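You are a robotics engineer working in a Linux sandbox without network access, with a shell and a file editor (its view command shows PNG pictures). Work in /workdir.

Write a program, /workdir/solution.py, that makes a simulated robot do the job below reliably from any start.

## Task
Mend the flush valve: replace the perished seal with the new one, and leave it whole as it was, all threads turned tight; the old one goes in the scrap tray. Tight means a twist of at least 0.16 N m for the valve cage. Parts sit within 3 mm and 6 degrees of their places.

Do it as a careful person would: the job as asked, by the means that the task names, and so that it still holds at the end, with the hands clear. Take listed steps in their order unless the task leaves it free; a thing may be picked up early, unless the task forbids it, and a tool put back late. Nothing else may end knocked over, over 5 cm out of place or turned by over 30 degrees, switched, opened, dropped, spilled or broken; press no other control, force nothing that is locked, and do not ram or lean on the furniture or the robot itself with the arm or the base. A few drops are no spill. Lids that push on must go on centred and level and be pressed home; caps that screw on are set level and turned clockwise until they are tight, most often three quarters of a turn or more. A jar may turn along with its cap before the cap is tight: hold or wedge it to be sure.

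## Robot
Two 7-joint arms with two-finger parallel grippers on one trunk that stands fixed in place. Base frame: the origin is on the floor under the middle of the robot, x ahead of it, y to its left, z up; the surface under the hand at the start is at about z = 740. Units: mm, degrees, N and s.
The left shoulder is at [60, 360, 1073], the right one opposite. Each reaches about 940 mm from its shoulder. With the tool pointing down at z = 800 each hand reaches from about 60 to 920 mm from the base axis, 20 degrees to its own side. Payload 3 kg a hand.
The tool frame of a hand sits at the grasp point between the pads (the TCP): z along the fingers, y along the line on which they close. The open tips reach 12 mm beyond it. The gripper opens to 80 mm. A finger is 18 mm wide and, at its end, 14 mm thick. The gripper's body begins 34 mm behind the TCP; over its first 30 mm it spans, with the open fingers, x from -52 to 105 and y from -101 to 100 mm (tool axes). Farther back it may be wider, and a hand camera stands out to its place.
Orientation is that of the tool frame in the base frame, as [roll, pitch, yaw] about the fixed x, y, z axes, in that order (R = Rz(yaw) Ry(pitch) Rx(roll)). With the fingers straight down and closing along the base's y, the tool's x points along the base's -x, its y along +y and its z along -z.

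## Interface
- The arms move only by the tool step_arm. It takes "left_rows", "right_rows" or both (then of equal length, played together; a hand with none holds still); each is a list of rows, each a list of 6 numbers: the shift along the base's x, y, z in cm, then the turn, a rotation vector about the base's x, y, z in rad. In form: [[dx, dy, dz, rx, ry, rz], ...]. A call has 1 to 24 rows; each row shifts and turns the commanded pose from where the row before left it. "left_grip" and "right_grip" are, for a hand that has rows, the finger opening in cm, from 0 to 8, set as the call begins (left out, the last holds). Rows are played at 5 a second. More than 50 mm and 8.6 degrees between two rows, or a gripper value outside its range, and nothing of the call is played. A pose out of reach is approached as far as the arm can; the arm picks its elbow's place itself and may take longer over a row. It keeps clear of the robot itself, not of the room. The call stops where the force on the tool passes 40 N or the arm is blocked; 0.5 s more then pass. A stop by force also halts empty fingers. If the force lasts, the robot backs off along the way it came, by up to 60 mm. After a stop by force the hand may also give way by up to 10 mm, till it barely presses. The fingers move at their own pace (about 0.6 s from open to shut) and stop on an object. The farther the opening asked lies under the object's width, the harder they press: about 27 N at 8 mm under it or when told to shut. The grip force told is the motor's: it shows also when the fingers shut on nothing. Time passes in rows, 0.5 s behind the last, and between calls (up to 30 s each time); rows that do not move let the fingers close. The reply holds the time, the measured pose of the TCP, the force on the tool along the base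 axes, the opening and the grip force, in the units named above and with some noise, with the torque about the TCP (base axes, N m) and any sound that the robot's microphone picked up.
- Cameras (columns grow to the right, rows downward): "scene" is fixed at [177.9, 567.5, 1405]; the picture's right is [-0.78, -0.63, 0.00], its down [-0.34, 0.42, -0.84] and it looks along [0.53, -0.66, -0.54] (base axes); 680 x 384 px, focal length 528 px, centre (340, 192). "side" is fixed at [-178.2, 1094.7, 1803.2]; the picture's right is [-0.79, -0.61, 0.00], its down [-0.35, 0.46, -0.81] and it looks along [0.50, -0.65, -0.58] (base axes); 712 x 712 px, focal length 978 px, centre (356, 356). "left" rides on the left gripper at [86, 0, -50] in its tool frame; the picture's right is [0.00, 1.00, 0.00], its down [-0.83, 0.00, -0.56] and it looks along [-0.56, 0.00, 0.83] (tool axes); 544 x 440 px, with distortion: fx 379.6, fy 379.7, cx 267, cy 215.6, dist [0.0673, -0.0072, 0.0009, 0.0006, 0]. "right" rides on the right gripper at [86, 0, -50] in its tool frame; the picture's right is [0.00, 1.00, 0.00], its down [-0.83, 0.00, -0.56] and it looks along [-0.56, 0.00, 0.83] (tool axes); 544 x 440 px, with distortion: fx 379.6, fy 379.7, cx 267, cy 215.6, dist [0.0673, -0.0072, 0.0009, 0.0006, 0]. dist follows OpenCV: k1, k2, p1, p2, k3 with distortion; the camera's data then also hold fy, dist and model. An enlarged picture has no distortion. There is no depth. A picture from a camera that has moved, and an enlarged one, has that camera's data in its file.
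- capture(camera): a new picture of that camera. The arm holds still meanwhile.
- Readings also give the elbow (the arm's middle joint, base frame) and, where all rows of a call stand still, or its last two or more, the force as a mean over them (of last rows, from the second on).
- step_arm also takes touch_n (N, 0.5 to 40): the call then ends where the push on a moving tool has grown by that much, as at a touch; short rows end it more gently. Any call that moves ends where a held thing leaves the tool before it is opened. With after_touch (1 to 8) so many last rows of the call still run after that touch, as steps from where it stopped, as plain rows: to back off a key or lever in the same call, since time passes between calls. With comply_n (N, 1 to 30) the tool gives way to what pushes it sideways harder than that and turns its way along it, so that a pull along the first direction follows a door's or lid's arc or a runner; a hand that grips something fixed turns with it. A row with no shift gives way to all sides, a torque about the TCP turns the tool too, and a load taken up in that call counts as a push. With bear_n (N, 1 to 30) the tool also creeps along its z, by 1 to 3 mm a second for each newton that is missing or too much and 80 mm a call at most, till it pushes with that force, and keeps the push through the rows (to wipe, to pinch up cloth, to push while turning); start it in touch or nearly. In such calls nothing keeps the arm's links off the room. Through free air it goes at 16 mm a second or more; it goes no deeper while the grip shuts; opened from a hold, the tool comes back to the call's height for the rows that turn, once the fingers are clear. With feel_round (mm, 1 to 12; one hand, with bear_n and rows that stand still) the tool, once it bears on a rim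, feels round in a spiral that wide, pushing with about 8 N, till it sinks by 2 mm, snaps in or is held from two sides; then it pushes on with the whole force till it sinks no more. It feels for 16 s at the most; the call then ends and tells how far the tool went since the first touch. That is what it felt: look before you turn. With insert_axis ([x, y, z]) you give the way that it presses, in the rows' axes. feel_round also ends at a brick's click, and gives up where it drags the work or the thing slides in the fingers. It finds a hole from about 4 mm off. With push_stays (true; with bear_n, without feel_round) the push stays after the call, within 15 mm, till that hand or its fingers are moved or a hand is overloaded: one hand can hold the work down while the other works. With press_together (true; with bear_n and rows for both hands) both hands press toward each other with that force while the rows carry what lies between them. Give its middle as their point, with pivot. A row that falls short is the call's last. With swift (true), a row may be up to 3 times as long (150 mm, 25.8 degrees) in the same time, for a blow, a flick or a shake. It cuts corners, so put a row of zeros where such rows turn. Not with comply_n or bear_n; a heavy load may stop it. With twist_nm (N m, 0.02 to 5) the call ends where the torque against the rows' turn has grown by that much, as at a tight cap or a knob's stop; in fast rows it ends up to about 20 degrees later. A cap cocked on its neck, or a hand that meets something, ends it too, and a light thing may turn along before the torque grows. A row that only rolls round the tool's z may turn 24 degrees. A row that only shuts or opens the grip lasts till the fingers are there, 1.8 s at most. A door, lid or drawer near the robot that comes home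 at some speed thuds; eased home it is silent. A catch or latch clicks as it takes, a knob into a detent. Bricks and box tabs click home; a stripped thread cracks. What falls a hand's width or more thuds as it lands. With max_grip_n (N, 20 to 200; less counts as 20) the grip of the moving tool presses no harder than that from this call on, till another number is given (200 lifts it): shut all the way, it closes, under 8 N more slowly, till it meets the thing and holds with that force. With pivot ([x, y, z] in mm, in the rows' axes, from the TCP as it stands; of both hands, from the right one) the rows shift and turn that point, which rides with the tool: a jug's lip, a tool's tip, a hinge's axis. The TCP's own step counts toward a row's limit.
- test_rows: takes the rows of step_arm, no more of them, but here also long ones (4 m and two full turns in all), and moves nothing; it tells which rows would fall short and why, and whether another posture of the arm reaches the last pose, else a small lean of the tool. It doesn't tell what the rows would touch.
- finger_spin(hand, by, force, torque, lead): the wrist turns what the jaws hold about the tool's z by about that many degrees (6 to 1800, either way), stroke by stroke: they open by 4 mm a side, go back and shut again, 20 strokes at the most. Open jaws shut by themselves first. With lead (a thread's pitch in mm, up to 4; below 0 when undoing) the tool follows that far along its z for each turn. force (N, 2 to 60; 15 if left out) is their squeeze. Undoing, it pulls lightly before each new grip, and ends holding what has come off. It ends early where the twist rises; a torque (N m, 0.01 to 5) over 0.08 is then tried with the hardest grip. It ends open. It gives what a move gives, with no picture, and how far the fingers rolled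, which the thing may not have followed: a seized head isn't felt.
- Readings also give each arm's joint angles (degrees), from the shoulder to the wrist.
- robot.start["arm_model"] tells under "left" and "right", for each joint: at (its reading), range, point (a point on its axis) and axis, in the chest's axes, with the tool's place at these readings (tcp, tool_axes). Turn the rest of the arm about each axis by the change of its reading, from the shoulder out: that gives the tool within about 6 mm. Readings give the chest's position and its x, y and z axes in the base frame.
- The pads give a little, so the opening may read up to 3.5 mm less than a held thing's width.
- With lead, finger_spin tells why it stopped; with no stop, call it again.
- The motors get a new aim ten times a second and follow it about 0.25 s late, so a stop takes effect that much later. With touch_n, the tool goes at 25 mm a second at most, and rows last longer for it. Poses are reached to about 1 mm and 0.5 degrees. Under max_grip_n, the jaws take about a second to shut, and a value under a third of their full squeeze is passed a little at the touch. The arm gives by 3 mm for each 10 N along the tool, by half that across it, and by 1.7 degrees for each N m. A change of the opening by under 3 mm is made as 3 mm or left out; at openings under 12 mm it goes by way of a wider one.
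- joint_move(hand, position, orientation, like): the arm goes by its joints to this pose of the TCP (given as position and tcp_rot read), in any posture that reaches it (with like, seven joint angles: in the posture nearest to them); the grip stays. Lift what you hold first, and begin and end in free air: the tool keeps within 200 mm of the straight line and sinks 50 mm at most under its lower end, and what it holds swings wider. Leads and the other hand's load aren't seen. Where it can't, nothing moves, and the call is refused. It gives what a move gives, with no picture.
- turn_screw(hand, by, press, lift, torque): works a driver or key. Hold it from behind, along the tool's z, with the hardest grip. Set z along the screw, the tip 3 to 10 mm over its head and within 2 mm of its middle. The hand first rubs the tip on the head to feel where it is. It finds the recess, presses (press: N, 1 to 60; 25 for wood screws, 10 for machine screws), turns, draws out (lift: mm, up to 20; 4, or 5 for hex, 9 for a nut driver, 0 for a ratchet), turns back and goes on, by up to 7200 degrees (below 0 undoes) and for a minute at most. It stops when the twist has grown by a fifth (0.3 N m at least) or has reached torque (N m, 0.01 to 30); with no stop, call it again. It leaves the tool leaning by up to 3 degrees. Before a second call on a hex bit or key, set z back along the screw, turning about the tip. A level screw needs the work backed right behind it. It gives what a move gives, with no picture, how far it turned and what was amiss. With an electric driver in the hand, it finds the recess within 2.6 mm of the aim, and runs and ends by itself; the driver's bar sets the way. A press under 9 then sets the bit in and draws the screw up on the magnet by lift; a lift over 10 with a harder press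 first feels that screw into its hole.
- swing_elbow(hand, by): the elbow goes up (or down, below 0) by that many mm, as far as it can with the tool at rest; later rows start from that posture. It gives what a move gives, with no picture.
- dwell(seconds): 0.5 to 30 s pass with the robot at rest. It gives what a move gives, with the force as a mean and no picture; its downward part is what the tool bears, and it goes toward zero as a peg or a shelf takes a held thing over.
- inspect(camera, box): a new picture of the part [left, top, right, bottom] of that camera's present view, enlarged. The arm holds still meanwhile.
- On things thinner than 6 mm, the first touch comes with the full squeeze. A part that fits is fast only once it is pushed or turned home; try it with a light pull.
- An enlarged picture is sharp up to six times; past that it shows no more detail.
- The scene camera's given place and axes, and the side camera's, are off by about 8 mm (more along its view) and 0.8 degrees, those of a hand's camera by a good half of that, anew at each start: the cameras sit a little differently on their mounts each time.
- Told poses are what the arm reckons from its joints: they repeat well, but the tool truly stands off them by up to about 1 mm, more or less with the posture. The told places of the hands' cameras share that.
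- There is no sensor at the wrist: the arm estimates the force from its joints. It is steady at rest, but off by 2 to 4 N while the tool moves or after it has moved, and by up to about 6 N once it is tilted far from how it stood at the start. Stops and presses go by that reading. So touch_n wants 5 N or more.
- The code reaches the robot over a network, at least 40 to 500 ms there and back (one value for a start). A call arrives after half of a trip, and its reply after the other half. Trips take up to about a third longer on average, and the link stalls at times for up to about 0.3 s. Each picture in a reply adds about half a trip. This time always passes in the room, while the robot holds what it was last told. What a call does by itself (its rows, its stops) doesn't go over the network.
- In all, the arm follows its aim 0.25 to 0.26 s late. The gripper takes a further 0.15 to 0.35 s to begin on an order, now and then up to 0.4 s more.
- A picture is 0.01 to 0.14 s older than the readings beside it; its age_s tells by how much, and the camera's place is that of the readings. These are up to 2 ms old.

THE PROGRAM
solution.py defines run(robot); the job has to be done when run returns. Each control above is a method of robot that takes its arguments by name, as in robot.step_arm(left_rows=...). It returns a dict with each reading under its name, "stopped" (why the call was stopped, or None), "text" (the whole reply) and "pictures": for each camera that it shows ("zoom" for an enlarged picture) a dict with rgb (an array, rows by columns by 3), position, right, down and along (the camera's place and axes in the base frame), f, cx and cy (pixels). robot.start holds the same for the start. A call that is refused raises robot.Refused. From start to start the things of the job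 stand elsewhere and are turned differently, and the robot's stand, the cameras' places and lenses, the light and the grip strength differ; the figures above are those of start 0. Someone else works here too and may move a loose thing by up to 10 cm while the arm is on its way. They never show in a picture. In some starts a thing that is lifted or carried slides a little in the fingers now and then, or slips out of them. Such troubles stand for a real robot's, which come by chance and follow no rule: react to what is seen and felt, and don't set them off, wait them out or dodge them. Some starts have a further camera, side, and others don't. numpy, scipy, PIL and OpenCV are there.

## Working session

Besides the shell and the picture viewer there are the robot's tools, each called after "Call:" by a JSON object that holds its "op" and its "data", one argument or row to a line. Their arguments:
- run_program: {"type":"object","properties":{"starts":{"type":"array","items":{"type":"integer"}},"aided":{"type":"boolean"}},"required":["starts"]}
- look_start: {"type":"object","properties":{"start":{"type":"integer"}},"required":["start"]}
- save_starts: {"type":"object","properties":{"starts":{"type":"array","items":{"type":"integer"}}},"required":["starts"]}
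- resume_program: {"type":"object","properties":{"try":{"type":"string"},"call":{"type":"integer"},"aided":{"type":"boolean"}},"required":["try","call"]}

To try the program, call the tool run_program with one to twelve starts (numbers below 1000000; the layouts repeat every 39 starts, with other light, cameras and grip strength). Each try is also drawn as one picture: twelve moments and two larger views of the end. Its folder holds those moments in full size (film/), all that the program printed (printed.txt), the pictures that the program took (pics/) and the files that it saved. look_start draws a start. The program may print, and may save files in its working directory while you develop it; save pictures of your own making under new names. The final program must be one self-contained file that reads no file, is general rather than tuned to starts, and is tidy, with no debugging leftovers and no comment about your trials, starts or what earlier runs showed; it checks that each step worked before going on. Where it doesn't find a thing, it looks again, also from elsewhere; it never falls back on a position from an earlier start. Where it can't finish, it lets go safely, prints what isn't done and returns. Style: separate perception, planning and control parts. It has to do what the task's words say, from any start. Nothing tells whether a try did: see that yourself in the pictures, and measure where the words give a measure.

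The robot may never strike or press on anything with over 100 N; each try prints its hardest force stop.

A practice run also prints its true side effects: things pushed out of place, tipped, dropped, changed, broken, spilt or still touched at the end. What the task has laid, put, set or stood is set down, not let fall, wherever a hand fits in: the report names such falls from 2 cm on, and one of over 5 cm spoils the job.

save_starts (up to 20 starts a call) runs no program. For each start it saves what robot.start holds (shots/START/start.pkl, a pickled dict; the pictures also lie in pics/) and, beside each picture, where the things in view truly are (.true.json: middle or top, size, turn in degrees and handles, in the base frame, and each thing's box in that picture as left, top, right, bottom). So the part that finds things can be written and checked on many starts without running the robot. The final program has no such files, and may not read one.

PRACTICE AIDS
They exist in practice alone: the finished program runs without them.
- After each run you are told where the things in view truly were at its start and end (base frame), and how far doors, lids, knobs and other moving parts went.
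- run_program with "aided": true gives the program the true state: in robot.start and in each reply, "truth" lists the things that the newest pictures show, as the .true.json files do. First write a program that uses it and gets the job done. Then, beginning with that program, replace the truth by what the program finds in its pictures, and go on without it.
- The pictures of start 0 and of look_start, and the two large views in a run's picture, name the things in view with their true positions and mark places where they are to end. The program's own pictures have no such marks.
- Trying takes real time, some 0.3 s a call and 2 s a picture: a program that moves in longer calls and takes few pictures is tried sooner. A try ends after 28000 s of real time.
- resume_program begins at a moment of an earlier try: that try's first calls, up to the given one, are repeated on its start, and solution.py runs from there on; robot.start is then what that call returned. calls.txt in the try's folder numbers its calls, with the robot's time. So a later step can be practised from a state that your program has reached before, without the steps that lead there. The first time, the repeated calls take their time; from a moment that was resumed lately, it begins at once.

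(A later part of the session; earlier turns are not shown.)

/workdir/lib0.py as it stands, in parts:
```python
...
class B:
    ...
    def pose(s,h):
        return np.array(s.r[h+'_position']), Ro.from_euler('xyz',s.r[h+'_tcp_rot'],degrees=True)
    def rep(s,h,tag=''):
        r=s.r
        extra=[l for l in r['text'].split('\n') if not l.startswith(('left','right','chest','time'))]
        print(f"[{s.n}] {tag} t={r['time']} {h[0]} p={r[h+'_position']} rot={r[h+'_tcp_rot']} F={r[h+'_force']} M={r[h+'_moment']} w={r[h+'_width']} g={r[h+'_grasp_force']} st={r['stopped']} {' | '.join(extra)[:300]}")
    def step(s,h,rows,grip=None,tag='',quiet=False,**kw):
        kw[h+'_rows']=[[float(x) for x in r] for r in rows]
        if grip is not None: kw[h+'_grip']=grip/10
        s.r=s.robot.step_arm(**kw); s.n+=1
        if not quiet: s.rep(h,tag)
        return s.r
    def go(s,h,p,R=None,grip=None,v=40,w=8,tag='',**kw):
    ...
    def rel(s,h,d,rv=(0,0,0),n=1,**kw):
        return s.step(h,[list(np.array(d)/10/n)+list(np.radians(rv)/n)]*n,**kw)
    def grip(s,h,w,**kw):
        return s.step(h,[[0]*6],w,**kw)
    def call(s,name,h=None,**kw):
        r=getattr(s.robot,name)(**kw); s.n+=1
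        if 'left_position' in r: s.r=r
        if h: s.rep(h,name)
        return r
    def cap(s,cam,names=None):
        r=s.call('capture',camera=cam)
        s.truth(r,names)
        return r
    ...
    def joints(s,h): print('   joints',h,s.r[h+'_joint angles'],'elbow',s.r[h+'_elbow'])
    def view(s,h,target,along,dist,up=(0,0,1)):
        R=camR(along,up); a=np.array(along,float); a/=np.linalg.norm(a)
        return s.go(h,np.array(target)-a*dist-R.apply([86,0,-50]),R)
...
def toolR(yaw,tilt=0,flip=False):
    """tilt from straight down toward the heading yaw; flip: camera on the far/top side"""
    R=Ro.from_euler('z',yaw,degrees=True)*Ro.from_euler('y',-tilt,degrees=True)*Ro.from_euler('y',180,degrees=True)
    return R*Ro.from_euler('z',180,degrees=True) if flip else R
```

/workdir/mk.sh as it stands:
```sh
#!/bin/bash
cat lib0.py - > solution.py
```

Call:
{"op": "run_program", "data": {
  "starts": [0],
  "aided": true
}}

```text
start 0: the program ran to its end; ended at 20 s after 22 calls; force stops 0; side effects: fv button is still touched; picture: runs/005_start0/film.png
truly, at the start (base frame, mm): new seal middle [538.0, 46.0, 744.0], turned 26.0 degrees; lift tube middle [710.0, -20.0, 856.0], turned -90.0 degrees; stop ring middle [710.0, -20.0, 874.0], turned -90.0 degrees; flush button middle [710.0, -20.0, 916.0], turned -90.0 degrees; valve cage middle [710.0, -20.0, 819.0], turned -90.0 degrees; perished seal middle [710.0, -20.0, 800.0], turned -90.0 degrees; scrap tray top [685.0, -290.0, 744.0], turned -90.0 degrees
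truly, at the end (base frame, mm): new seal middle [538.0, 46.0, 744.0], turned 26.0 degrees; lift tube middle [710.0, -20.0, 857.0], turned -90.0 degrees; stop ring middle [710.0, -20.0, 874.0], turned -90.0 degrees; flush button middle [710.0, -20.0, 955.0], turned -90.0 degrees; valve cage middle [710.0, -20.0, 819.0], turned -90.0 degrees; perished seal middle [710.0, -20.0, 800.0], turned -90.0 degrees; scrap tray top [685.0, -290.0, 744.0], turned -90.0 degrees; scrap tray middle [685.0, -290.0, 752.0], turned -90.0 degrees; leaflet middle [1039.0, 16.0, 873.0], turned -91.0 degrees
28.1] rot=[180.0, 0.1, -180.0] F=[-1.2, -1.4, 0.5] M=[0.16, -0.05, 0.2] w=39.1 g=27.0 st=None 
[11]  t=14.4 r p=[709.8, -19.6, 930.5] rot=[180.0, 0.1, -180.0] F=[0.0, -1.9, -0.5] M=[0.25, 0.11, 0.11] w=39.1 g=27.1 st=None 
   truth: new seal [538.0, 46.0, 744.0] y26.0 t0; lift tube [710.0, -20.0, 857.0] y-90.0 t0; stop ring [710.0, -20.0, 874.0] y-90.0 t0; flush button [710.0, -20.0, 919.0] y-90.0 t0; valve cage [710.0, -20.0, 819.0] y-90.0 t0; perished seal [710.0, -20.0, 800.0] y-90.0 t0
[13]  t=15.5 r p=[710.0, -19.8, 934.2] rot=[180.0, 0.1, -180.0] F=[1.2, -1.2, -1.4] M=[0.22, 0.21, 0.05] w=39.1 g=26.8 st=None 
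   truth: new seal [538.0, 46.0, 744.0] y26.0 t0; lift tube [710.0, -20.0, 857.0] y-90.0 t0; stop ring [710.0, -20.0, 874.0] y-90.0 t0; flush button [710.0, -20.0, 922.0] y-90.0 t0; valve cage [710.0, -20.0, 819.0] y-90.0 t0; perished seal [710.0, -20.0, 800.0] y-90.0 t0
[15]  t=16.6 r p=[709.9, -19.6, 937.3] rot=[180.0, 0.1, -180.0] F=[0.5, -2.0, -0.9] M=[0.27, 0.02, 0.02] w=39.1 g=26.7 st=None 
   truth: new seal [538.0, 46.0, 744.0] y26.0 t0; lift tube [710.0, -20.0, 857.0] y-90.0 t0; stop ring [710.0, -20.0, 874.0] y-90.0 t0; flush button [710.0, -20.0, 926.0] y-90.0 t0; valve cage [710.0, -20.0, 819.0] y-90.0 t0; perished seal [710.0, -20.0, 800.0] y-90.0 t0
[17]  t=18.0 r p=[709.7, -19.9, 947.0] rot=[180.0, 0.1, -180.0] F=[0.2, -1.7, -1.4] M=[0.17, 0.03, -0.12] w=39.1 g=26.9 st=None 
   truth: new seal [538.0, 46.0, 744.0] y26.0 t0; lift tube [710.0, -20.0, 857.0] y-90.0 t0; stop ring [710.0, -20.0, 874.0] y-90.0 t0; flush button [710.0, -20.0, 935.0] y-90.0 t0; valve cage [710.0, -20.0, 819.0] y-90.0 t0; perished seal [710.0, -20.0, 800.0] y-90.0 t0
[19]  t=19.1 r p=[709.5, -19.9, 956.8] rot=[180.0, 0.1, -180.0] F=[-0.4, -1.6, -1.4] M=[0.18, -0.04, 0.06] w=39.1 g=26.4 st=None 
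   truth: new seal [538.0, 46.0, 744.0] y26.0 t0; lift tube [710.0, -20.0, 857.0] y-90.0 t0; stop ring [710.0, -20.0, 874.0] y-90.0 t0; flush button [710.0, -20.0, 945.0] y-90.0 t0; valve cage [710.0, -20.0, 819.0] y-90.0 t0; perished seal [710.0, -20.0, 800.0] y-90.0 t0
[21]  t=20.2 r p=[709.7, -19.9, 966.7] rot=[180.0, 0.1, -180.0] F=[-0.8, -0.7, -1.8] M=[0.16, -0.08, 0.13] w=39.1 g=26.3 st=None 
   truth: new seal [538.0, 46.0, 744.0] y26.0 t0; lift tube [710.0, -20.0, 857.0] y-90.0 t0; stop ring [710.0, -20.0, 874.0] y-90.0 t0; flush button [710.0, -20.0, 955.0] y-90.0 t0; valve cage [710.0, -20.0, 819.0] y-90.0 t0; perished seal [710.0, -20.0, 800.0] y-90.0 t0
```

```bash
cd /workdir; cat > show.py <<'E'
import cv2,numpy as np,glob,sys
# show.py run idx... : montage of the run's pictures (indices into sorted list after start pics); hand pictures turned upright with r
run=sorted(glob.glob(f'runs/{sys.argv[1]}*'))[-1]
fs=[f for f in sorted(glob.glob(run+'/pics/*.png')) if '/000_' not in f]
args=sys.argv[2:]
rot='r' in args; args=[a for a in args if a!='r']
cols=3; W=600
for a in args:
    if a.startswith('c'): cols=int(a[1:])
    if a.startswith('w'): W=int(a[1:])
idx=[int(a) for a in args if a.lstrip('-').isdigit()] or range(len(fs))
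ims=[]
for i in idx:
    im=cv2.imread(fs[i]); 
    if rot: im=im[::-1,::-1]
    im=cv2.resize(im,(W,int(W*440/544)),interpolation=cv2.INTER_CUBIC)
    cv2.putText(im,fs[i].split('/')[-1][:-4],(5,20),0,0.6,(0,0,255),2); ims.append(im)
cols=min(cols,len(ims))
while len(ims)%cols: ims.append(ims[0]*0)
cv2.imwrite('/tmp/a.png',np.vstack([np.hstack(ims[i:i+cols]) for i in range(0,len(ims),cols)]))
print(len(fs),[fs[i].split('/')[-1] for i in idx])
E
python3 show.py 005 r 0 1 2 -1 c2 w700; head -c 2500 runs/005_start0/printed.txt
```

```text
9 ['005_left.png', '006_zoom.png', '009_left.png', '025_left.png']
[1]  t=1.4 l p=[600.0, 299.7, 1050.1] rot=[-179.9, 0.0, 179.9] F=[-2.1, -2.0, -0.9] M=[0.3, -0.04, 0.01] w=80.0 g=0.0 st=None 
[2]  t=3.8 r p=[709.6, -18.6, 979.0] rot=[-179.9, 0.0, -180.0] F=[-0.8, -3.8, 0.2] M=[0.55, -0.09, 0.08] w=80.0 g=0.0 st=None 
[3]  t=6.8 l p=[675.7, 212.9, 1087.1] rot=[179.7, 50.3, 98.2] F=[0.2, 3.4, 2.9] M=[-0.06, 0.22, 0.02] w=80.0 g=0.0 st=None 
   truth: new seal [538.0, 46.0, 744.0] y26.0 t0; lift tube [710.0, -20.0, 856.0] y-90.0 t0; stop ring [710.0, -20.0, 874.0] y-90.0 t0; flush button [710.0, -20.0, 916.0] y-90.0 t0; valve cage [710.0, -20.0, 819.0] y-90.0 t0; perished seal [710.0, -20.0, 800.0] y-90.0 t0
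[6]  t=8.3 l p=[680.1, 178.7, 972.7] rot=[-179.9, 47.5, 98.5] F=[-0.7, 0.9, 0.2] M=[-0.14, 0.1, 0.01] w=80.0 g=0.0 st=None 
[7]  t=9.7 r p=[709.7, -19.4, 928.0] rot=[180.0, 0.1, -180.0] F=[-1.5, -1.4, 0.7] M=[0.17, -0.08, 0.21] w=60.0 g=0.2 st=None 
   truth: new seal [538.0, 46.0, 744.0] y26.0 t0; lift tube [710.0, -20.0, 856.0] y-90.0 t0; stop ring [710.0, -20.0, 874.0] y-90.0 t0; flush button [710.0, -20.0, 916.0] y-90.0 t0; valve cage [710.0, -20.0, 819.0] y-90.0 t0; perished seal [710.0, -20.0, 800.0] y-90.0 t0
[9]  t=11.8 r p=[709.8, -19.5, 928.1] rot=[180.0, 0.1, -180.0] F=[-1.2, -1.5, 0.5] M=[0.16, -0.04, 0.2] w=39.1 g=27.2 st=None 
[10] dwell t=13.4 r p=[709.8, -19.5, 928.1] rot=[180.0, 0.1, -180.0] F=[-1.2, -1.4, 0.5] M=[0.16, -0.05, 0.2] w=39.1 g=27.0 st=None 
[11]  t=14.4 r p=[709.8, -19.6, 930.5] rot=[180.0, 0.1, -180.0] F=[0.0, -1.9, -0.5] M=[0.25, 0.11, 0.11] w=39.1 g=27.1 st=None 
   truth: new seal [538.0, 46.0, 744.0] y26.0 t0; lift tube [710.0, -20.0, 857.0] y-90.0 t0; stop ring [710.0, -20.0, 874.0] y-90.0 t0; flush button [710.0, -20.0, 919.0] y-90.0 t0; valve cage [710.0, -20.0, 819.0] y-90.0 t0; perished seal [710.0, -20.0, 800.0] y-90.0 t0
[13]  t=15.5 r p=[710.0, -19.8, 934.2] rot=[180.0, 0.1, -180.0] F=[1.2, -1.2, -1.4] M=[0.22, 0.21, 0.05] w=39.1 g=26.8 st=None 
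   truth: new seal [538.0, 46.0, 744.0] y26.0 t0; lift tube [710.0, -20.0, 857.0] y-90.0 t0; stop ring [710.0, -20.0, 874.0] y-90.0 t0; flush button [710.0, -20.0, 922.0] y-90.0 t0; valve cage [710.0, -20.0, 819.0] y-90.0 t0; perished seal [710.0, -20.0, 800.0] y-90.0 t0
[15]  t=16.6 r p=[709.9, -19.6, 937.3] rot=[180.0, 0.1, -180.0] F=[0.5, -2.0, -0.9] M=[0.27, 0.02, 0.02] w=39.1 g=26.7 st=None 
   truth: new seal [538.0, 46.0, 744.0] y26.0 t0; lift tube [710.0, -20.0, 857.0] y-90.0 t0; stop ring [710.0, -20.0, 874.0] y-90.0 t0; flus
```

View /tmp/a.png

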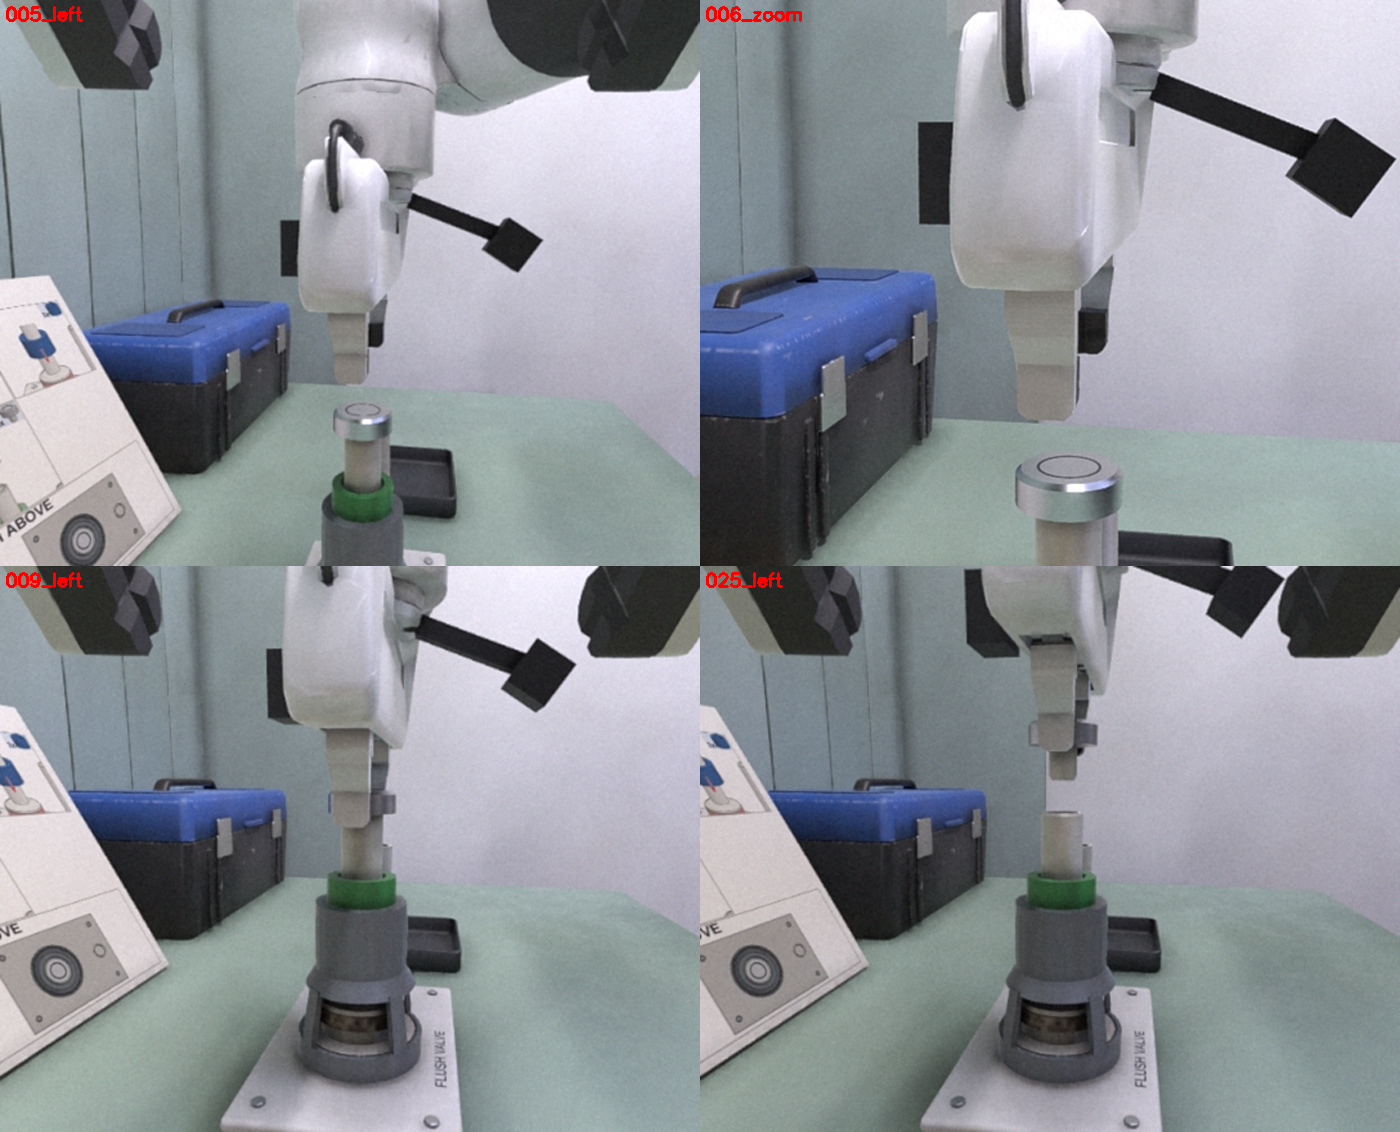

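```bash
cd /workdir; cat > kin.py <<'E'
import numpy as np, pickle
from scipy.spatial.transform import Rotation as Ro
from lib0 import toolR
def rot(a,t):
    K=np.array([[0,-a[2],a[1]],[a[2],0,-a[0]],[-a[1],a[0],0]])
    return np.eye(3)+np.sin(t)*K+(1-np.cos(t))*K@K
class Kin:
    def __init__(s,start,h):
        m=start['arm_model'][h]; c=np.array(start['chest position'])
        s.at=np.array(m['at']); s.rng=np.array(m['range']); s.P=np.array(m['point'])+c
        s.A=np.array(m['axis']); s.A/=np.linalg.norm(s.A,axis=1)[:,None]
        s.tcp=np.array(m['tcp'])+c; s.R=np.array(m['tool_axes']).T
    def fk(s,q):
        R=np.eye(3); t=np.zeros(3); P=[];A=[]
        for i in range(7):
            P.append(R@s.P[i]+t); A.append(R@s.A[i])
            Q=rot(s.A[i],np.radians(q[i]-s.at[i]))
            t=t+R@(s.P[i]-Q@s.P[i]); R=R@Q
        return R@s.tcp+t,R@s.R,np.array(P),np.array(A)
    def ik(s,p,R,q,it=60,margin=3):
        q=np.array(q,float)
        for _ in range(it):
            t,Q,P,A=s.fk(q)
            e=np.r_[(p-t)/300,Ro.from_matrix(R@Q.T).as_rotvec()]
            if np.linalg.norm(e)<1e-3: return q
            J=np.vstack([np.cross(A,t-P).T/300,A.T])
            dq=J.T@np.linalg.solve(J@J.T+1e-3*np.eye(6),e)
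            dq*=min(1,0.3/np.abs(dq).max())
            q=np.clip(q+np.degrees(dq),s.rng[:,0]+margin,s.rng[:,1]-margin)
        return None
E
cat > t1.py <<'E'
from kin import *
np.set_printoptions(precision=0,suppress=True,linewidth=200)
d=pickle.load(open('shots/0/start.pkl','rb'))
K=Kin(d,'left')
print(K.fk([-38.5, 47.6, 56.2, 110.3, -157.3, -7.4, 100.4])[0], '611.0, 112.9, 909.9')
rs=np.random.RandomState(0)
for V in ([710,-20],[610,80],[760,-70],[810,130]):
  print('valve',V)
  for yaw in (10,-15,-40,-65,-90,-115):
    p=np.array(V+[848.]); R=toolR(yaw,90,True).as_matrix()
    sols=[]
    for k in range(150):
        q=K.ik(p,R,rs.uniform(K.rng[:,0],K.rng[:,1]),40)
        if q is None: continue
        _,_,P,A=K.fk(q)
        if P[4][2]>830 and P[3][2]>950 and q[1]>0 and abs(q[0])<100:
            m=np.minimum(q-K.rng[:,0],K.rng[:,1]-q).min()
            sols.append((m,q,P[3],P[4]))
    for sg in (1,-1):
        ss=sorted([s for s in sols if s[1][4]*sg>0],key=lambda s:-s[0])
        if ss: print('  ',yaw,'m%.0f'%ss[0][0],*ss[0][1:])
E
python3 t1.py
```

```text
[610. 112. 910.] 611.0, 112.9, 909.9
valve [710, -20]
   10 m46 [  53.   53.  -15.   94. -117.   62.  -23.] [ 258.  132. 1197.] [500. -22. 929.]
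   -15 m3 [-29.  94.  69. 103. 161.  64. -68.] [ 371.  443. 1021.] [531. 113. 881.]
   -15 m19 [  68.   57.  -37.  100. -145.   50.   10.] [ 219.  100. 1190.] [506.  19. 935.]
   -40 m16 [-19.  68.  52. 100. 148.  45. -28.] [ 376.  402. 1144.] [578. 145. 926.]
   -40 m3 [  92.   96.  -70.  102. -157.   55.   68.] [ 129.   47. 1012.] [499.  50. 881.]
   -65 m43 [ -3.  56.  29.  95. 117.  53.  14.] [ 364.  336. 1189.] [603. 158. 933.]
   -90 m40 [ 19.  59.  -4.  82. 106.  82.  38.] [ 359.  263. 1163.] [655. 187. 917.]
   -115 m18 [ 14.  81.  -1.  43.  84. 100.  56.] [ 376.  283. 1041.] [731. 198. 897.]
valve [610, 80]
   10 m50 [  79.   47.  -39.  123. -114.   58.   -3.] [ 162.   98. 1240.] [405.  49. 936.]
   -15 m9 [-50.  90.  63. 131. 154.  71. -69.] [ 320.  555. 1037.] [431. 213. 880.]
   -15 m21 [  96.   63.  -56.  128. -143.   54.   34.] [  99.   52. 1174.] [397.  86. 921.]
   -40 m22 [-50.  77.  62. 126. 139.  44. -44.] [ 321.  553. 1109.] [491. 260. 911.]
   -40 m4 [  98.   79.  -61.  132. -160.   76.   60.] [  86.   35. 1092.] [402. 154. 892.]
   -65 m49 [-19.  44.  33. 123. 115.  62.   6.] [ 330.  409. 1251.] [515. 264. 936.]
   -90 m54 [ 18.  45. -11. 111. 103.  93.  26.] [ 332.  287. 1238.] [572. 287. 927.]
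   -115 m43 [ 0. 56.  8. 90. 70. 96. 35.] [ 367.  346. 1184.] [651. 289. 920.]
valve [760, -70]
   10 m36 [  39.   63.    1.   75. -122.   65.  -36.] [ 305.  156. 1145.] [547. -55. 919.]
   -15 m27 [  66.   68.  -42.   80. -137.   38.    7.] [ 239.   94. 1132.] [557. -26. 935.]
   -40 m19 [-11.  78.  56.  80. 145.  35. -30.] [ 386.  355. 1092.] [629.  96. 924.]
   -40 m3 [  81.   96.  -72.   83. -157.   46.   64.] [ 184.   64. 1015.] [551.   2. 887.]
   -65 m38 [ 14.  61.  14.  78. 123.  54.  25.] [ 361.  263. 1154.] [639. 102. 928.]
   -90 m27 [17. 72.  5. 58. 99. 73. 48.] [ 370.  259. 1091.] [695. 137. 907.]
valve [810, 130]
   10 m38 [  50.   60.  -33.   89. -126.   47.   -8.] [ 293.  153. 1171.] [604. 106. 935.]
   -15 m9 [-38.  90.  68.  92. 154.  44. -57.] [ 355.  496. 1042.] [629. 255. 896.]
   -15 m12 [  72.   87.  -66.   91. -151.   40.   51.] [ 232.   83. 1056.] [592. 117. 903.]
   -40 m33 [-19.  62.  37.  90. 131.  44.   1.] [ 369.  412. 1165.] [651. 262. 936.]
   -65 m40 [  6.  59.  -1.  82. 115.  71.  35.] [ 371.  326. 1165.] [677. 296. 920.]
   -90 m23 [ 1. 76.  2. 52. 89. 88. 52.] [ 386.  352. 1072.] [740. 337. 902.]
```

```bash
cd /workdir; ./mk.sh <<'E'
def side(b,V,yaw,z,back=0):
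    d=np.array([np.cos(np.radians(yaw)),np.sin(np.radians(yaw)),0])
    return V+[0,0,z]-d*back, toolR(yaw,90,True)
def run(robot):
    b=B(robot); V=np.array([710,-20,0.])
    b.view('right',V+[0,0,850],[0.8,0.45,-0.3],300)
    p,R=side(b,V,-65,1000,120)
    b.call('joint_move','left',hand='left',position=list(p),orientation=list(R.as_euler('xyz',degrees=True)),like=[-3,56,29,95,117,53,14])
    b.joints('left')
    b.go('left',*side(b,V,-85,848,90),v=20); b.joints('left')
    b.go('left',*side(b,V,-85,848,0),v=10); b.joints('left')
    b.cap('right'); b.cap('left'); b.cap('scene')
    for i in range(4):
        b.grip('left',0,max_grip_n=25)
        b.rel('left',[0,0,0.2],[0,0,25],n=6); b.joints('left')
        b.rel('left',[0,0,0.2],[0,0,25],n=6); b.joints('left')
        b.grip('left',75)
        b.cap('right')
        b.go('left',*side(b,V,-85,848,0))
        b.go('left',*side(b,V,-85,848,0))
E
```

```text
(no output)
```

Call:
{"op": "run_program", "data": {
  "starts": [0],
  "aided": true
}}

```text
start 0: the program ran to its end; ended at 52 s after 35 calls; force stops 0; side effects: none; picture: runs/006_start0/film.png
truly, at the start (base frame, mm): new seal middle [538.0, 46.0, 744.0], turned 26.0 degrees; lift tube middle [710.0, -20.0, 856.0], turned -90.0 degrees; stop ring middle [710.0, -20.0, 874.0], turned -90.0 degrees; flush button middle [710.0, -20.0, 916.0], turned -90.0 degrees; valve cage middle [710.0, -20.0, 819.0], turned -90.0 degrees; perished seal middle [710.0, -20.0, 800.0], turned -90.0 degrees; scrap tray top [685.0, -290.0, 744.0], turned -90.0 degrees
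truly, at the end (base frame, mm): new seal middle [538.0, 46.0, 744.0], turned 26.0 degrees; lift tube middle [710.0, -20.0, 856.0], turned -90.0 degrees; stop ring middle [710.0, -20.0, 876.0], turned 112.0 degrees; flush button middle [710.0, -20.0, 916.0], turned -90.0 degrees; valve cage middle [710.0, -20.0, 821.0], turned 112.0 degrees; perished seal middle [710.0, -20.0, 800.0], turned -90.0 degrees; scrap tray top [685.0, -290.0, 744.0], turned -90.0 degrees; scrap tray middle [685.0, -290.0, 752.0], turned -90.0 degrees; leaflet middle [1039.0, 16.0, 873.0], turned -91.0 degrees
6] F=[1.9, 4.6, 6.9] M=[0.55, 0.31, -0.32] w=75.0 g=0.0 st=None 
[22]  t=33.9 l p=[709.9, -20.1, 847.6] rot=[112.9, -89.8, -17.7] F=[4.2, 5.3, 6.6] M=[0.5, 0.35, -0.38] w=54.7 g=26.7 st=None 
[23]  t=35.6 l p=[709.9, -20.1, 847.9] rot=[166.1, -90.0, -46.0] F=[1.8, 6.1, 7.4] M=[0.72, 0.57, -0.44] w=54.7 g=26.6 st=None 
   joints left [-15.7, 64.4, 46.3, 95.3, 116.6, 41.4, 2.4] elbow [373.9, 386.0, 1158.0]
[24]  t=37.5 l p=[709.7, -20.0, 848.1] rot=[-67.8, -89.9, -146.9] F=[1.9, 3.0, 6.6] M=[0.18, 0.52, -0.63] w=54.7 g=26.9 st=None 
   joints left [-16.1, 64.9, 48.6, 101.6, 156.4, 51.2, -30.6] elbow [374.2, 386.0, 1157.0]
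[25]  t=38.6 l p=[709.4, -19.7, 847.5] rot=[-67.1, -89.9, -147.6] F=[-0.2, 4.8, 3.8] M=[0.14, 0.45, -0.68] w=74.8 g=0.1 st=None 
   truth: new seal [538.0, 46.0, 744.0] y26.0 t0; lift tube [710.0, -20.0, 856.0] y-90.0 t0; stop ring [710.0, -20.0, 876.0] y62.0 t0; flush button [710.0, -20.0, 916.0] y-90.0 t0; valve cage [710.0, -20.0, 821.0] y62.0 t0; perished seal [710.0, -20.0, 800.0] y-90.0 t0
[27]  t=40.8 l p=[710.0, -20.6, 848.6] rot=[152.1, -89.7, -57.5] F=[-0.6, 4.5, 3.9] M=[0.39, 0.28, -0.09] w=74.8 g=0.0 st=None 
[28]  t=41.6 l p=[709.1, -19.5, 847.7] rot=[-40.3, -89.8, 135.6] F=[-0.2, 3.6, 4.5] M=[0.44, 0.3, -0.06] w=74.8 g=0.0 st=None 
[29]  t=43.3 l p=[709.6, -19.3, 847.7] rot=[-37.1, -89.9, 132.5] F=[-0.1, 3.8, 4.4] M=[0.45, 0.3, -0.05] w=55.0 g=27.4 st=None 
[30]  t=45.1 l p=[709.4, -19.4, 848.1] rot=[-59.4, -89.7, 179.8] F=[0.4, 4.3, 4.1] M=[0.45, 0.26, -0.63] w=55.0 g=27.0 st=None 
   joints left [-17.7, 66.4, 49.1, 95.2, 115.4, 39.5, 0.6] elbow [374.9, 395.2, 1150.1]
[31]  t=46.9 l p=[709.2, -19.7, 848.4] rot=[-85.4, -89.7, -129.2] F=[-3.9, 4.9, 8.3] M=[0.28, 0.54, -0.53] w=55.0 g=27.0 st=None 
   joints left [-17.8, 66.7, 50.6, 101.5, 155.6, 50.3, -32.7] elbow [375.9, 394.1, 1150.0]
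[32]  t=48.9 l p=[709.3, -19.6, 848.4] rot=[-83.3, -89.6, -131.4] F=[-0.7, 6.2, 5.0] M=[0.3, 0.5, -0.57] w=75.0 g=0.1 st=None 
   truth: new seal [538.0, 46.0, 744.0] y26.0 t0; lift tube [710.0, -20.0, 856.0] y-90.0 t0; stop ring [710.0, -20.0, 876.0] y112.0 t0; flush button [710.0, -20.0, 916.0] y-90.0 t0; valve cage [710.0, -20.0, 821.0] y112.0 t0; perished seal [710.0, -20.0, 800.0] y-90.0 t0
[34]  t=51.1 l p=[710.2, -20.4, 847.0] rot=[129.8, -89.9, -35.0] F=[0.3, 5.4, 6.0] M=[0.58, 0.3, -0.07] w=75.0 g=0.1 st=None 
[35]  t=51.9 l p=[710.5, -20.4, 847.8] rot=[105.8, -89.9, -10.7] F=[-0.4, 5.1, 6.1] M=[0.55, 0.32, -0.01] w=75.0 g=0.1 st=None
```

```bash
cd /workdir; head -32 runs/006_start0/printed.txt | cut -c1-170; python3 show.py 006 r 0 1 2 -1 c2 w600
```

```text
[1]  t=2.8 r p=[547.4, -112.2, 956.2] rot=[-179.9, 37.9, -150.7] F=[0.8, 2.3, 0.4] M=[-0.08, 0.02, 0.03] w=80.0 g=0.0 st=None 
<frozen runpy>:88: UserWarning: Gimbal lock detected. Setting third angle to zero since it is not possible to uniquely determine all angles.
[2] joint_move t=6.2 l p=[659.1, 88.6, 999.9] rot=[106.7, -89.7, 8.5] F=[0.2, 5.8, 4.8] M=[0.3, 0.28, -0.29] w=80.0 g=0.1 st=None 
   joints left [-29.9, 29.3, 45.7, 121.3, 112.6, 53.9, 23.3] elbow [267.1, 411.0, 1321.0]
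[3]  t=8.4 l p=[702.2, 69.2, 847.8] rot=[-46.0, -89.8, 140.8] F=[-0.6, 3.3, 4.0] M=[0.28, 0.26, -0.04] w=80.0 g=0.0 st=None 
   joints left [-16.6, 59.6, 32.1, 93.0, 80.2, 64.0, 32.4] elbow [367.9, 406.0, 1173.1]
[4]  t=10.8 l p=[710.4, -19.3, 847.7] rot=[-65.2, -89.9, 160.2] F=[1.9, 4.3, 5.7] M=[0.58, 0.22, -0.21] w=80.0 g=0.0 st=None 
   joints left [-8.4, 64.3, 34.7, 85.1, 83.2, 57.4, 33.4] elbow [378.0, 359.1, 1148.8]
   truth: new seal [538.0, 46.0, 744.0] y26.0 t0; lift tube [710.0, -20.0, 856.0] y-90.0 t0; stop ring [710.0, -20.0, 874.0] y-90.0 t0; flush button [710.0, -20.0, 916.0]
   truth: new seal [538.0, 46.0, 744.0] y26.0 t0; lift tube [710.0, -20.0, 856.0] y-90.0 t0; stop ring [710.0, -20.0, 874.0] y-90.0 t0; flush button [710.0, -20.0, 916.0]
   truth: new seal [538.0, 46.0, 744.0] y26.0 t0; lift tube [710.0, -20.0, 856.0] y-90.0 t0; stop ring [710.0, -20.0, 874.0] y-90.0 t0; flush button [710.0, -20.0, 916.0]
[8]  t=13.0 l p=[709.9, -19.7, 848.2] rot=[-59.7, -89.8, 154.6] F=[-0.2, 3.8, 6.1] M=[0.63, 0.22, -0.23] w=54.7 g=26.9 st=None 
[9]  t=14.8 l p=[709.7, -19.7, 848.5] rot=[-98.8, -89.7, -141.2] F=[-1.5, 4.4, 7.4] M=[0.37, 0.55, -0.37] w=54.7 g=26.5 st=None 
   joints left [-13.7, 62.4, 43.6, 95.7, 118.0, 43.3, 3.3] elbow [371.9, 378.0, 1167.0]
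[10]  t=16.6 l p=[709.5, -19.9, 848.7] rot=[-115.1, -89.6, -99.7] F=[-3.9, 3.8, 9.5] M=[0.33, 0.75, -0.7] w=54.7 g=26.6 st=None 
   joints left [-13.5, 62.1, 45.6, 101.9, 157.8, 52.0, -27.8] elbow [372.0, 374.1, 1169.9]
[11]  t=18.6 l p=[709.5, -19.8, 848.7] rot=[-113.1, -89.6, -101.6] F=[0.2, 5.8, 5.6] M=[0.33, 0.75, -0.68] w=74.8 g=0.1 st=None 
   truth: new seal [538.0, 46.0, 744.0] y26.0 t0; lift tube [710.0, -20.0, 856.0] y-90.0 t0; stop ring [710.0, -20.0, 875.0] y-40.0 t0; flush button [710.0, -20.0, 916.0]
[13]  t=20.8 l p=[710.4, -19.8, 847.4] rot=[92.6, -89.6, 1.8] F=[1.9, 4.7, 5.4] M=[0.62, 0.28, -0.24] w=74.8 g=0.1 st=None 
[14]  t=21.6 l p=[710.9, -19.4, 847.7] rot=[-61.0, -89.7, 156.2] F=[1.6, 4.5, 4.9] M=[0.56, 0.33, -0.3] w=74.8 g=0.1 st=None 
[15]  t=23.5 l p=[709.9, -19.8, 847.7] rot=[-57.8, -89.7, 153.1] F=[-3.5, 5.6, 6.0] M=[0.56, 0.28, -0.27] w=54.1 g=26.4 st=None 
[16]  t=25.3 l p=[709.8, -20.0, 848.4] rot=[-45.6, -89.6, 165.9] F=[-3.3, 4.7, 6.9] M=[0.5, 0.39, -0.54] w=54.1 g=27.1 st=None 
   joints left [-14.8, 63.6, 45.1, 95.5, 117.5, 42.6, 2.4] elbow [374.0, 383.1, 1162.0]
[17]  t=27.1 l p=[709.7, -20.1, 848.7] rot=[-54.0, -89.6, -160.4] F=[-4.5, 3.4, 6.3] M=[0.05, 0.36, -0.74] w=54.1 g=26.6 st=None 
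   joints left [-14.6, 63.5, 47.0, 101.9, 157.4, 52.3, -29.3] elbow [373.0, 380.0, 1163.9]
[18]  t=29.1 l p=[709.7, -20.0, 848.7] rot=[-53.8, -89.6, -160.5] F=[0.0, 5.3, 3.4] M=[0.12, 0.35, -0.71] w=75.0 g=0.1 st=None 
   truth: new seal [538.0, 46.0, 744.0] y26.0 t0; lift tube [710.0, -20.0, 856.0] y-90.0 t0; stop ring [710.0, -20.0, 875.0] y11.0 t0; flush button [710.0, -20.0, 916.0] 
[20]  t=31.3 l p=[711.6, -19.6, 847.5] rot=[104.1, -89.8, -9.6] F=[2.2, 4.6, 6.1] M=[0.43, 0.31, -0.31] w=75.0 g=0.1 st=None 
[21]  t=32.1 l p=[709.0, -19.8, 848.1] rot=[104.7, -89.8, -9.6] F=[1.9, 4.6, 6.9] M=[0.55, 0.31, -0.32] w=75.0 g=0.0 st=None 
[22]  t=33.9 l p=[709.9, -20.1, 847.6] rot=[112.9, -89.8, -17.7] F=[4.2, 5.3, 6.6] M=[0.5, 0.35, -0.38] w=54.7 g=26.7 st=None 
[23]  t=35.6 l p=[709.9, -20.1, 847.9] rot=[166.1, -90.0, -46.0] F=[1.8, 6.1, 7.4] M=[0.72, 0.57, -0.44] w=54.7 g=26.6 st=None 
   joints left [-15.7, 64.4, 46.3, 95.3, 116.6, 41.4, 2.4] elbow [373.9, 386.0, 1158.0]
7 ['006_right.png', '007_left.png', '008_scene.png', '040_right.png']
```

View /tmp/a.png

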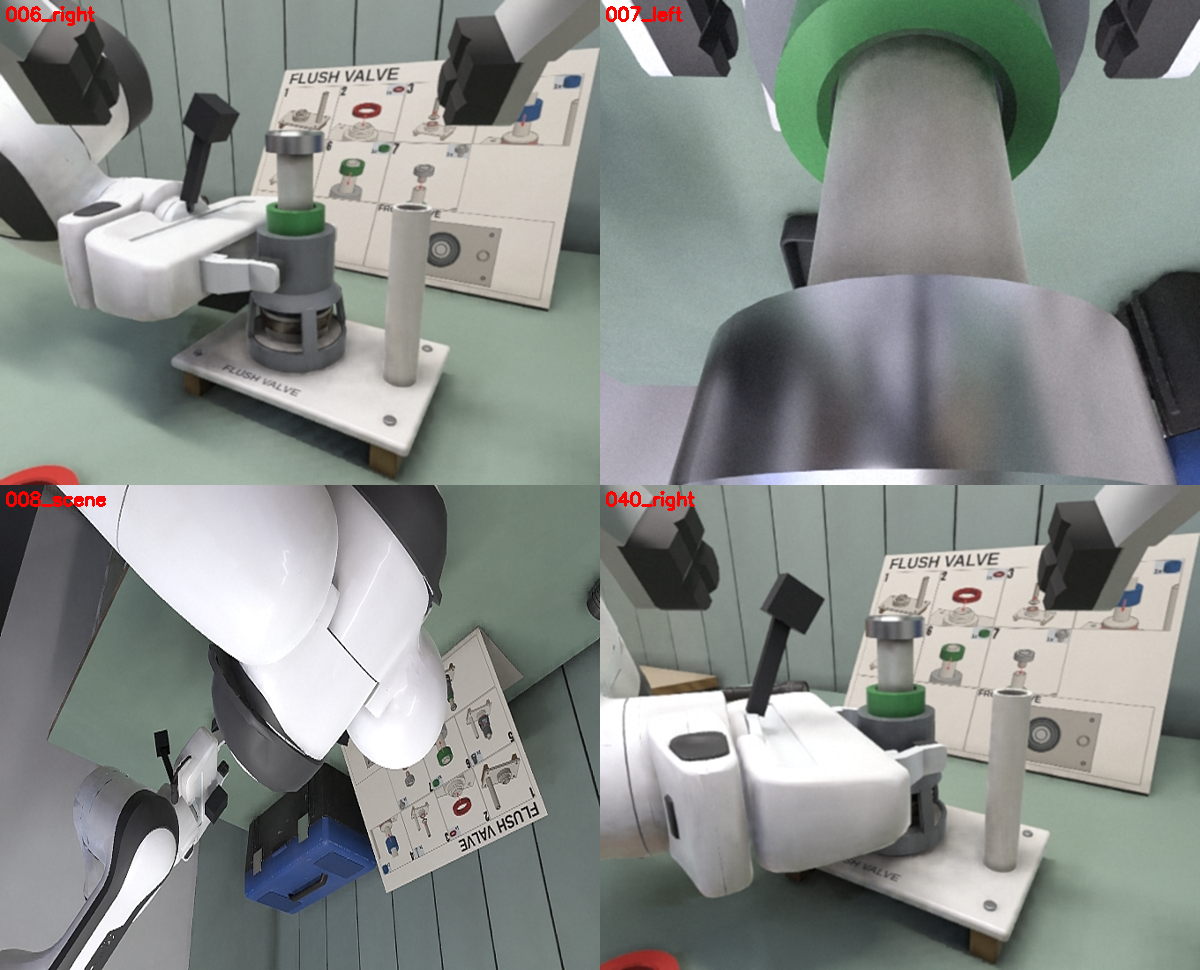

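```bash
cd /workdir; python3 - <<'E'
s=open('lib0.py').read()
s=s.replace('''        print(f"[{s.n}] {tag} t={r['time']} {h[0]} p={r[h+'_position']} rot={r[h+'_tcp_rot']} F''','''        p,R=s.pose(h); M=R.as_matrix(); hd=np.degrees(np.arctan2(-M[0,1],M[1,1])); tl=np.degrees(np.arccos(-M[2,2]))
        print(f"[{s.n}] {tag} t={r['time']} {h[0]} p={r[h+'_position']} yd={hd:.1f} tl={tl:.1f} F''')
s=s.replace('''{' | '.join(extra)[:300]}")''','''{' | '.join(extra)[:300]}",s.tr())''')
s=s.replace("    def step(s,","""    watch=()
    def tr(s):
        t=s.r.get('truth') or []
        if isinstance(t,dict): t=t.get('things',t)
        return ' '.join(f"{x['name'].split()[0][:3]}{x['name'].split()[-1][:4]}{x.get('centre')}y{x.get('yaw')}t{x.get('tilt')}".replace('.0','').replace(' ','') for x in t if x['name'] in s.watch)
    def step(s,""")
s+='''def side(V,yaw,z,back=0):
    d=np.array([np.cos(np.radians(yaw)),np.sin(np.radians(yaw)),0])
    return V+[0,0,z]-d*back, toolR(yaw,90,True)
'''
open('lib0.py','w').write(s)
E
./mk.sh <<'E'
def run(robot):
    b=B(robot); V=np.array([710,-20,0.]); b.watch=['valve cage']
    b.cap('right')
    for i in range(4):
        b.rel('left',[0,0,0],[0,0,50],n=7,quiet=True)
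        b.grip('left',0,quiet=True)
        b.rel('left',[0,0,0],[0,0,-45],n=8)
        b.grip('left',75,quiet=True)
        b.rel('left',[0,0,0],[0,0,-5],n=1,quiet=True)
    b.rel('left',[0,0,0],[0,0,50],n=7)
    b.grip('left',0)
    b.rel('left',[0,0,0],[0,0,-10],n=4)
    for i in range(20):
        b.step('left',[[0,0,0,0,0,np.radians(-1)]]*2+[[0]*6]*3)
    b.grip('left',75)
    b.cap('right')
E
```

```text
(no output)
```

Call:
{"op": "resume_program", "data": {
  "try": "006_start0",
  "call": 35,
  "aided": true
}}

```text
start 0: the program ran to its end; ended at 123 s after 46 calls; force stops 1, the hardest at 47 N; side effects: none; picture: runs/007_start0/film.png
truly, at the start (base frame, mm): new seal middle [538.0, 46.0, 744.0], turned 26.0 degrees; lift tube middle [710.0, -20.0, 856.0], turned -90.0 degrees; stop ring middle [710.0, -20.0, 874.0], turned -90.0 degrees; flush button middle [710.0, -20.0, 916.0], turned -90.0 degrees; valve cage middle [710.0, -20.0, 819.0], turned -90.0 degrees; perished seal middle [710.0, -20.0, 800.0], turned -90.0 degrees; scrap tray top [685.0, -290.0, 744.0], turned -90.0 degrees
truly, at the end (base frame, mm): new seal middle [538.0, 46.0, 744.0], turned 26.0 degrees; lift tube middle [710.0, -20.0, 856.0], turned -90.0 degrees; stop ring middle [710.0, -20.0, 874.0], turned -90.0 degrees; flush button middle [710.0, -20.0, 916.0], turned -90.0 degrees; valve cage middle [710.0, -20.0, 819.0], turned -90.0 degrees; perished seal middle [710.0, -20.0, 800.0], turned -90.0 degrees; scrap tray top [685.0, -290.0, 744.0], turned -90.0 degrees; scrap tray middle [685.0, -290.0, 752.0], turned -90.0 degrees; leaflet middle [1039.0, 16.0, 873.0], turned -91.0 degrees
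topped in row 5 (left hand): the force on the tool passed its limit at 47 N (the readings are from after the stop); the commanded pose is now the measured one stops so far: 1, the hardest at 47 N | stopped in row 5 (left hand): the force on the tool passed its limit at 47 N (the readings are from after the stop); the commanded pose is now the measured one valcage[710,-20,819]y-90t0
[36]  t=109.0 l p=[712.5, -24.7, 847.9] yd=119.7 tl=88.5 F=[-4.8, 0.7, 5.4] M=[0.92, 0.16, 1.88] w=56.1 g=27.2 st=None stops so far: 1, the hardest at 47 N valcage[710,-20,819]y-90t0
[37]  t=110.6 l p=[712.5, -24.7, 848.1] yd=119.3 tl=87.2 F=[-5.1, 0.3, 5.0] M=[2.79, -3.51, 2.48] w=56.4 g=27.3 st=None stops so far: 1, the hardest at 47 N valcage[710,-20,819]y-90t0
[38]  t=112.2 l p=[711.0, -22.6, 847.6] yd=114.2 tl=88.6 F=[-4.1, 6.2, 5.0] M=[0.25, 0.01, -0.07] w=55.7 g=26.5 st=None stops so far: 1, the hardest at 47 N valcage[710,-20,819]y-90t0
[39]  t=113.8 l p=[710.9, -22.3, 847.5] yd=113.4 tl=88.3 F=[-7.0, 7.2, 5.1] M=[0.51, 0.07, 0.91] w=55.7 g=27.0 st=None stops so far: 1, the hardest at 47 N valcage[710,-20,819]y-90t0
[40]  t=115.4 l p=[710.2, -20.8, 847.5] yd=110.3 tl=88.5 F=[-8.6, 9.7, 5.0] M=[0.44, 0.05, 0.32] w=55.2 g=26.8 st=None stops so far: 1, the hardest at 47 N valcage[710,-20,819]y-90t0
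[41]  t=117.0 l p=[710.2, -20.2, 847.4] yd=108.7 tl=88.4 F=[-10.9, 11.9, 5.3] M=[0.46, -0.11, 0.51] w=55.0 g=27.2 st=None stops so far: 1, the hardest at 47 N valcage[710,-20,819]y-90t0
[42]  t=118.6 l p=[709.6, -19.5, 847.4] yd=106.9 tl=88.5 F=[-13.9, 14.3, 7.0] M=[0.68, -0.18, 0.77] w=54.7 g=27.2 st=None stops so far: 1, the hardest at 47 N valcage[710,-20,819]y-90t0
[43]  t=120.2 l p=[709.5, -18.8, 847.3] yd=105.6 tl=88.3 F=[-11.2, 14.8, 5.4] M=[0.51, -0.15, 0.54] w=54.5 g=26.8 st=None stops so far: 1, the hardest at 47 N valcage[710,-20,819]y-90t0
[44]  t=121.8 l p=[709.5, -18.4, 847.2] yd=104.4 tl=87.6 F=[-17.2, 17.3, 8.3] M=[0.93, -0.57, 1.96] w=54.7 g=27.0 st=None stops so far: 1, the hardest at 47 N valcage[710,-20,819]y-90t0
[45]  t=123.2 l p=[712.4, -24.1, 848.1] yd=101.3 tl=88.6 F=[1.9, 6.3, 4.9] M=[0.48, 0.37, -0.37] w=74.8 g=0.0 st=None stops so far: 1, the hardest at 47 N valcage[710,-20,819]y-90t0
   truth: new seal [538.0, 46.0, 744.0] y26.0 t0; lift tube [710.0, -20.0, 856.0] y-90.0 t0; stop ring [710.0, -20.0, 874.0] y-90.0 t0; flush button [710.0, -20.0, 916.0] y-90.0 t0; valve cage [710.0, -20.0, 819.0] y-90.0 t0; perished seal [710.0, -20.0, 800.0] y-90.0 t0
```

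```bash
cd /workdir; sed 's/stops so far.*47 N//; s/ g=[0-9.]* st=None//' runs/007_start0/printed.txt | cut -c1-150 | head -24
```

```text
   truth: new seal [538.0, 46.0, 744.0] y26.0 t0; lift tube [710.0, -20.0, 856.0] y-90.0 t0; stop ring [710.0, -20.0, 876.0] y112.0 t0; flush button [
[4]  t=58.3 l p=[709.9, -20.0, 848.0] yd=100.3 tl=90.2 F=[-0.7, 3.1, 4.2] M=[0.66, 0.29, -0.21] w=55.0  valcage[710,-20,821]y66t0
[9]  t=66.2 l p=[710.1, -20.0, 846.9] yd=100.5 tl=90.0 F=[-0.4, 3.5, 5.9] M=[0.45, 0.54, -0.51] w=54.1  valcage[710,-20,820]y22t0
[14]  t=74.3 l p=[710.0, -20.4, 847.8] yd=100.1 tl=90.4 F=[-1.7, 5.6, 7.0] M=[0.68, 0.23, -0.33] w=54.3  valcage[710,-20,820]y-32t0
[19]  t=82.5 l p=[709.9, -20.1, 847.9] yd=100.6 tl=90.0 F=[-0.7, 4.6, 6.5] M=[0.51, 0.48, -0.17] w=55.0  valcage[710,-20,819]y-77t0
[22]  t=86.8 l p=[710.2, -19.7, 847.4] yd=145.4 tl=90.3 F=[-2.0, 7.5, 5.2] M=[0.33, 0.68, -0.74] w=75.0  valcage[710,-20,819]y-77t0
[23]  t=88.5 l p=[709.9, -20.3, 847.7] yd=145.3 tl=90.4 F=[-4.1, 5.9, 5.4] M=[0.34, 0.68, -0.71] w=54.3  valcage[710,-20,819]y-77t0
[24]  t=89.9 l p=[709.9, -20.3, 847.6] yd=135.9 tl=90.3 F=[-2.6, 4.3, 5.9] M=[0.34, 0.54, -0.25] w=54.3  valcage[710,-20,819]y-86t0
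[25]  t=91.5 l p=[709.9, -20.3, 847.6] yd=133.8 tl=90.3 F=[-2.3, 4.8, 6.2] M=[0.45, 0.65, -0.27] w=54.3  valcage[710,-20,819]y-88t0
[26]  t=93.1 l p=[709.9, -20.3, 847.5] yd=132.0 tl=90.3 F=[-3.3, 4.5, 5.5] M=[0.34, 0.61, -0.16] w=54.3  valcage[710,-20,819]y-90t0
[27]  t=94.7 l p=[710.2, -20.6, 847.6] yd=131.0 tl=90.1 F=[-4.7, 2.2, 6.6] M=[0.5, 0.65, 0.45] w=54.5  valcage[710,-20,819]y-90t0
[28]  t=96.3 l p=[710.9, -21.1, 847.7] yd=129.0 tl=90.0 F=[-2.2, 1.0, 4.8] M=[0.3, 0.59, 0.51] w=54.7  valcage[710,-20,819]y-90t0
[29]  t=97.9 l p=[711.4, -22.1, 847.6] yd=127.0 tl=90.0 F=[-0.9, -0.9, 4.7] M=[0.3, 0.65, 0.38] w=55.0  valcage[710,-20,819]y-90t0
[30]  t=99.5 l p=[711.8, -22.8, 847.6] yd=125.0 tl=90.0 F=[1.2, -3.8, 4.9] M=[0.34, 0.56, 0.58] w=55.2  valcage[710,-20,819]y-90t0
[31]  t=101.1 l p=[712.1, -23.8, 847.7] yd=123.0 tl=90.1 F=[3.0, -4.9, 4.8] M=[0.41, 0.59, 0.58] w=55.2  valcage[710,-20,819]y-90t0
[32]  t=102.7 l p=[712.4, -24.3, 847.6] yd=121.2 tl=90.1 F=[2.3, -6.1, 4.7] M=[0.28, 0.58, 0.66] w=55.4  valcage[710,-20,819]y-90t0
[33]  t=104.3 l p=[712.5, -24.5, 847.6] yd=119.9 tl=90.4 F=[2.7, -7.8, 6.0] M=[0.53, 0.41, 1.6] w=55.7  valcage[710,-20,819]y-90t0
[34]  t=105.9 l p=[712.7, -24.6, 847.3] yd=119.8 tl=89.9 F=[0.2, -9.2, 6.1] M=[1.84, -2.74, 3.3] w=55.2  valcage[710,-20,819]y-90t0
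[35]  t=107.4 l p=[712.5, -24.7, 848.0] yd=119.7 tl=88.8 F=[1.8, 1.1, 5.7] M=[0.37, 0.2, -0.05] w=56.1 g=27.0 st=stopped in row 5 (left hand): the for
[36]  t=109.0 l p=[712.5, -24.7, 847.9] yd=119.7 tl=88.5 F=[-4.8, 0.7, 5.4] M=[0.92, 0.16, 1.88] w=56.1  valcage[710,-20,819]y-90t0
[37]  t=110.6 l p=[712.5, -24.7, 848.1] yd=119.3 tl=87.2 F=[-5.1, 0.3, 5.0] M=[2.79, -3.51, 2.48] w=56.4  valcage[710,-20,819]y-90t0
[38]  t=112.2 l p=[711.0, -22.6, 847.6] yd=114.2 tl=88.6 F=[-4.1, 6.2, 5.0] M=[0.25, 0.01, -0.07] w=55.7  valcage[710,-20,819]y-90t0
[39]  t=113.8 l p=[710.9, -22.3, 847.5] yd=113.4 tl=88.3 F=[-7.0, 7.2, 5.1] M=[0.51, 0.07, 0.91] w=55.7  valcage[710,-20,819]y-90t0
[40]  t=115.4 l p=[710.2, -20.8, 847.5] yd=110.3 tl=88.5 F=[-8.6, 9.7, 5.0] M=[0.44, 0.05, 0.32] w=55.2  valcage[710,-20,819]y-90t0
```

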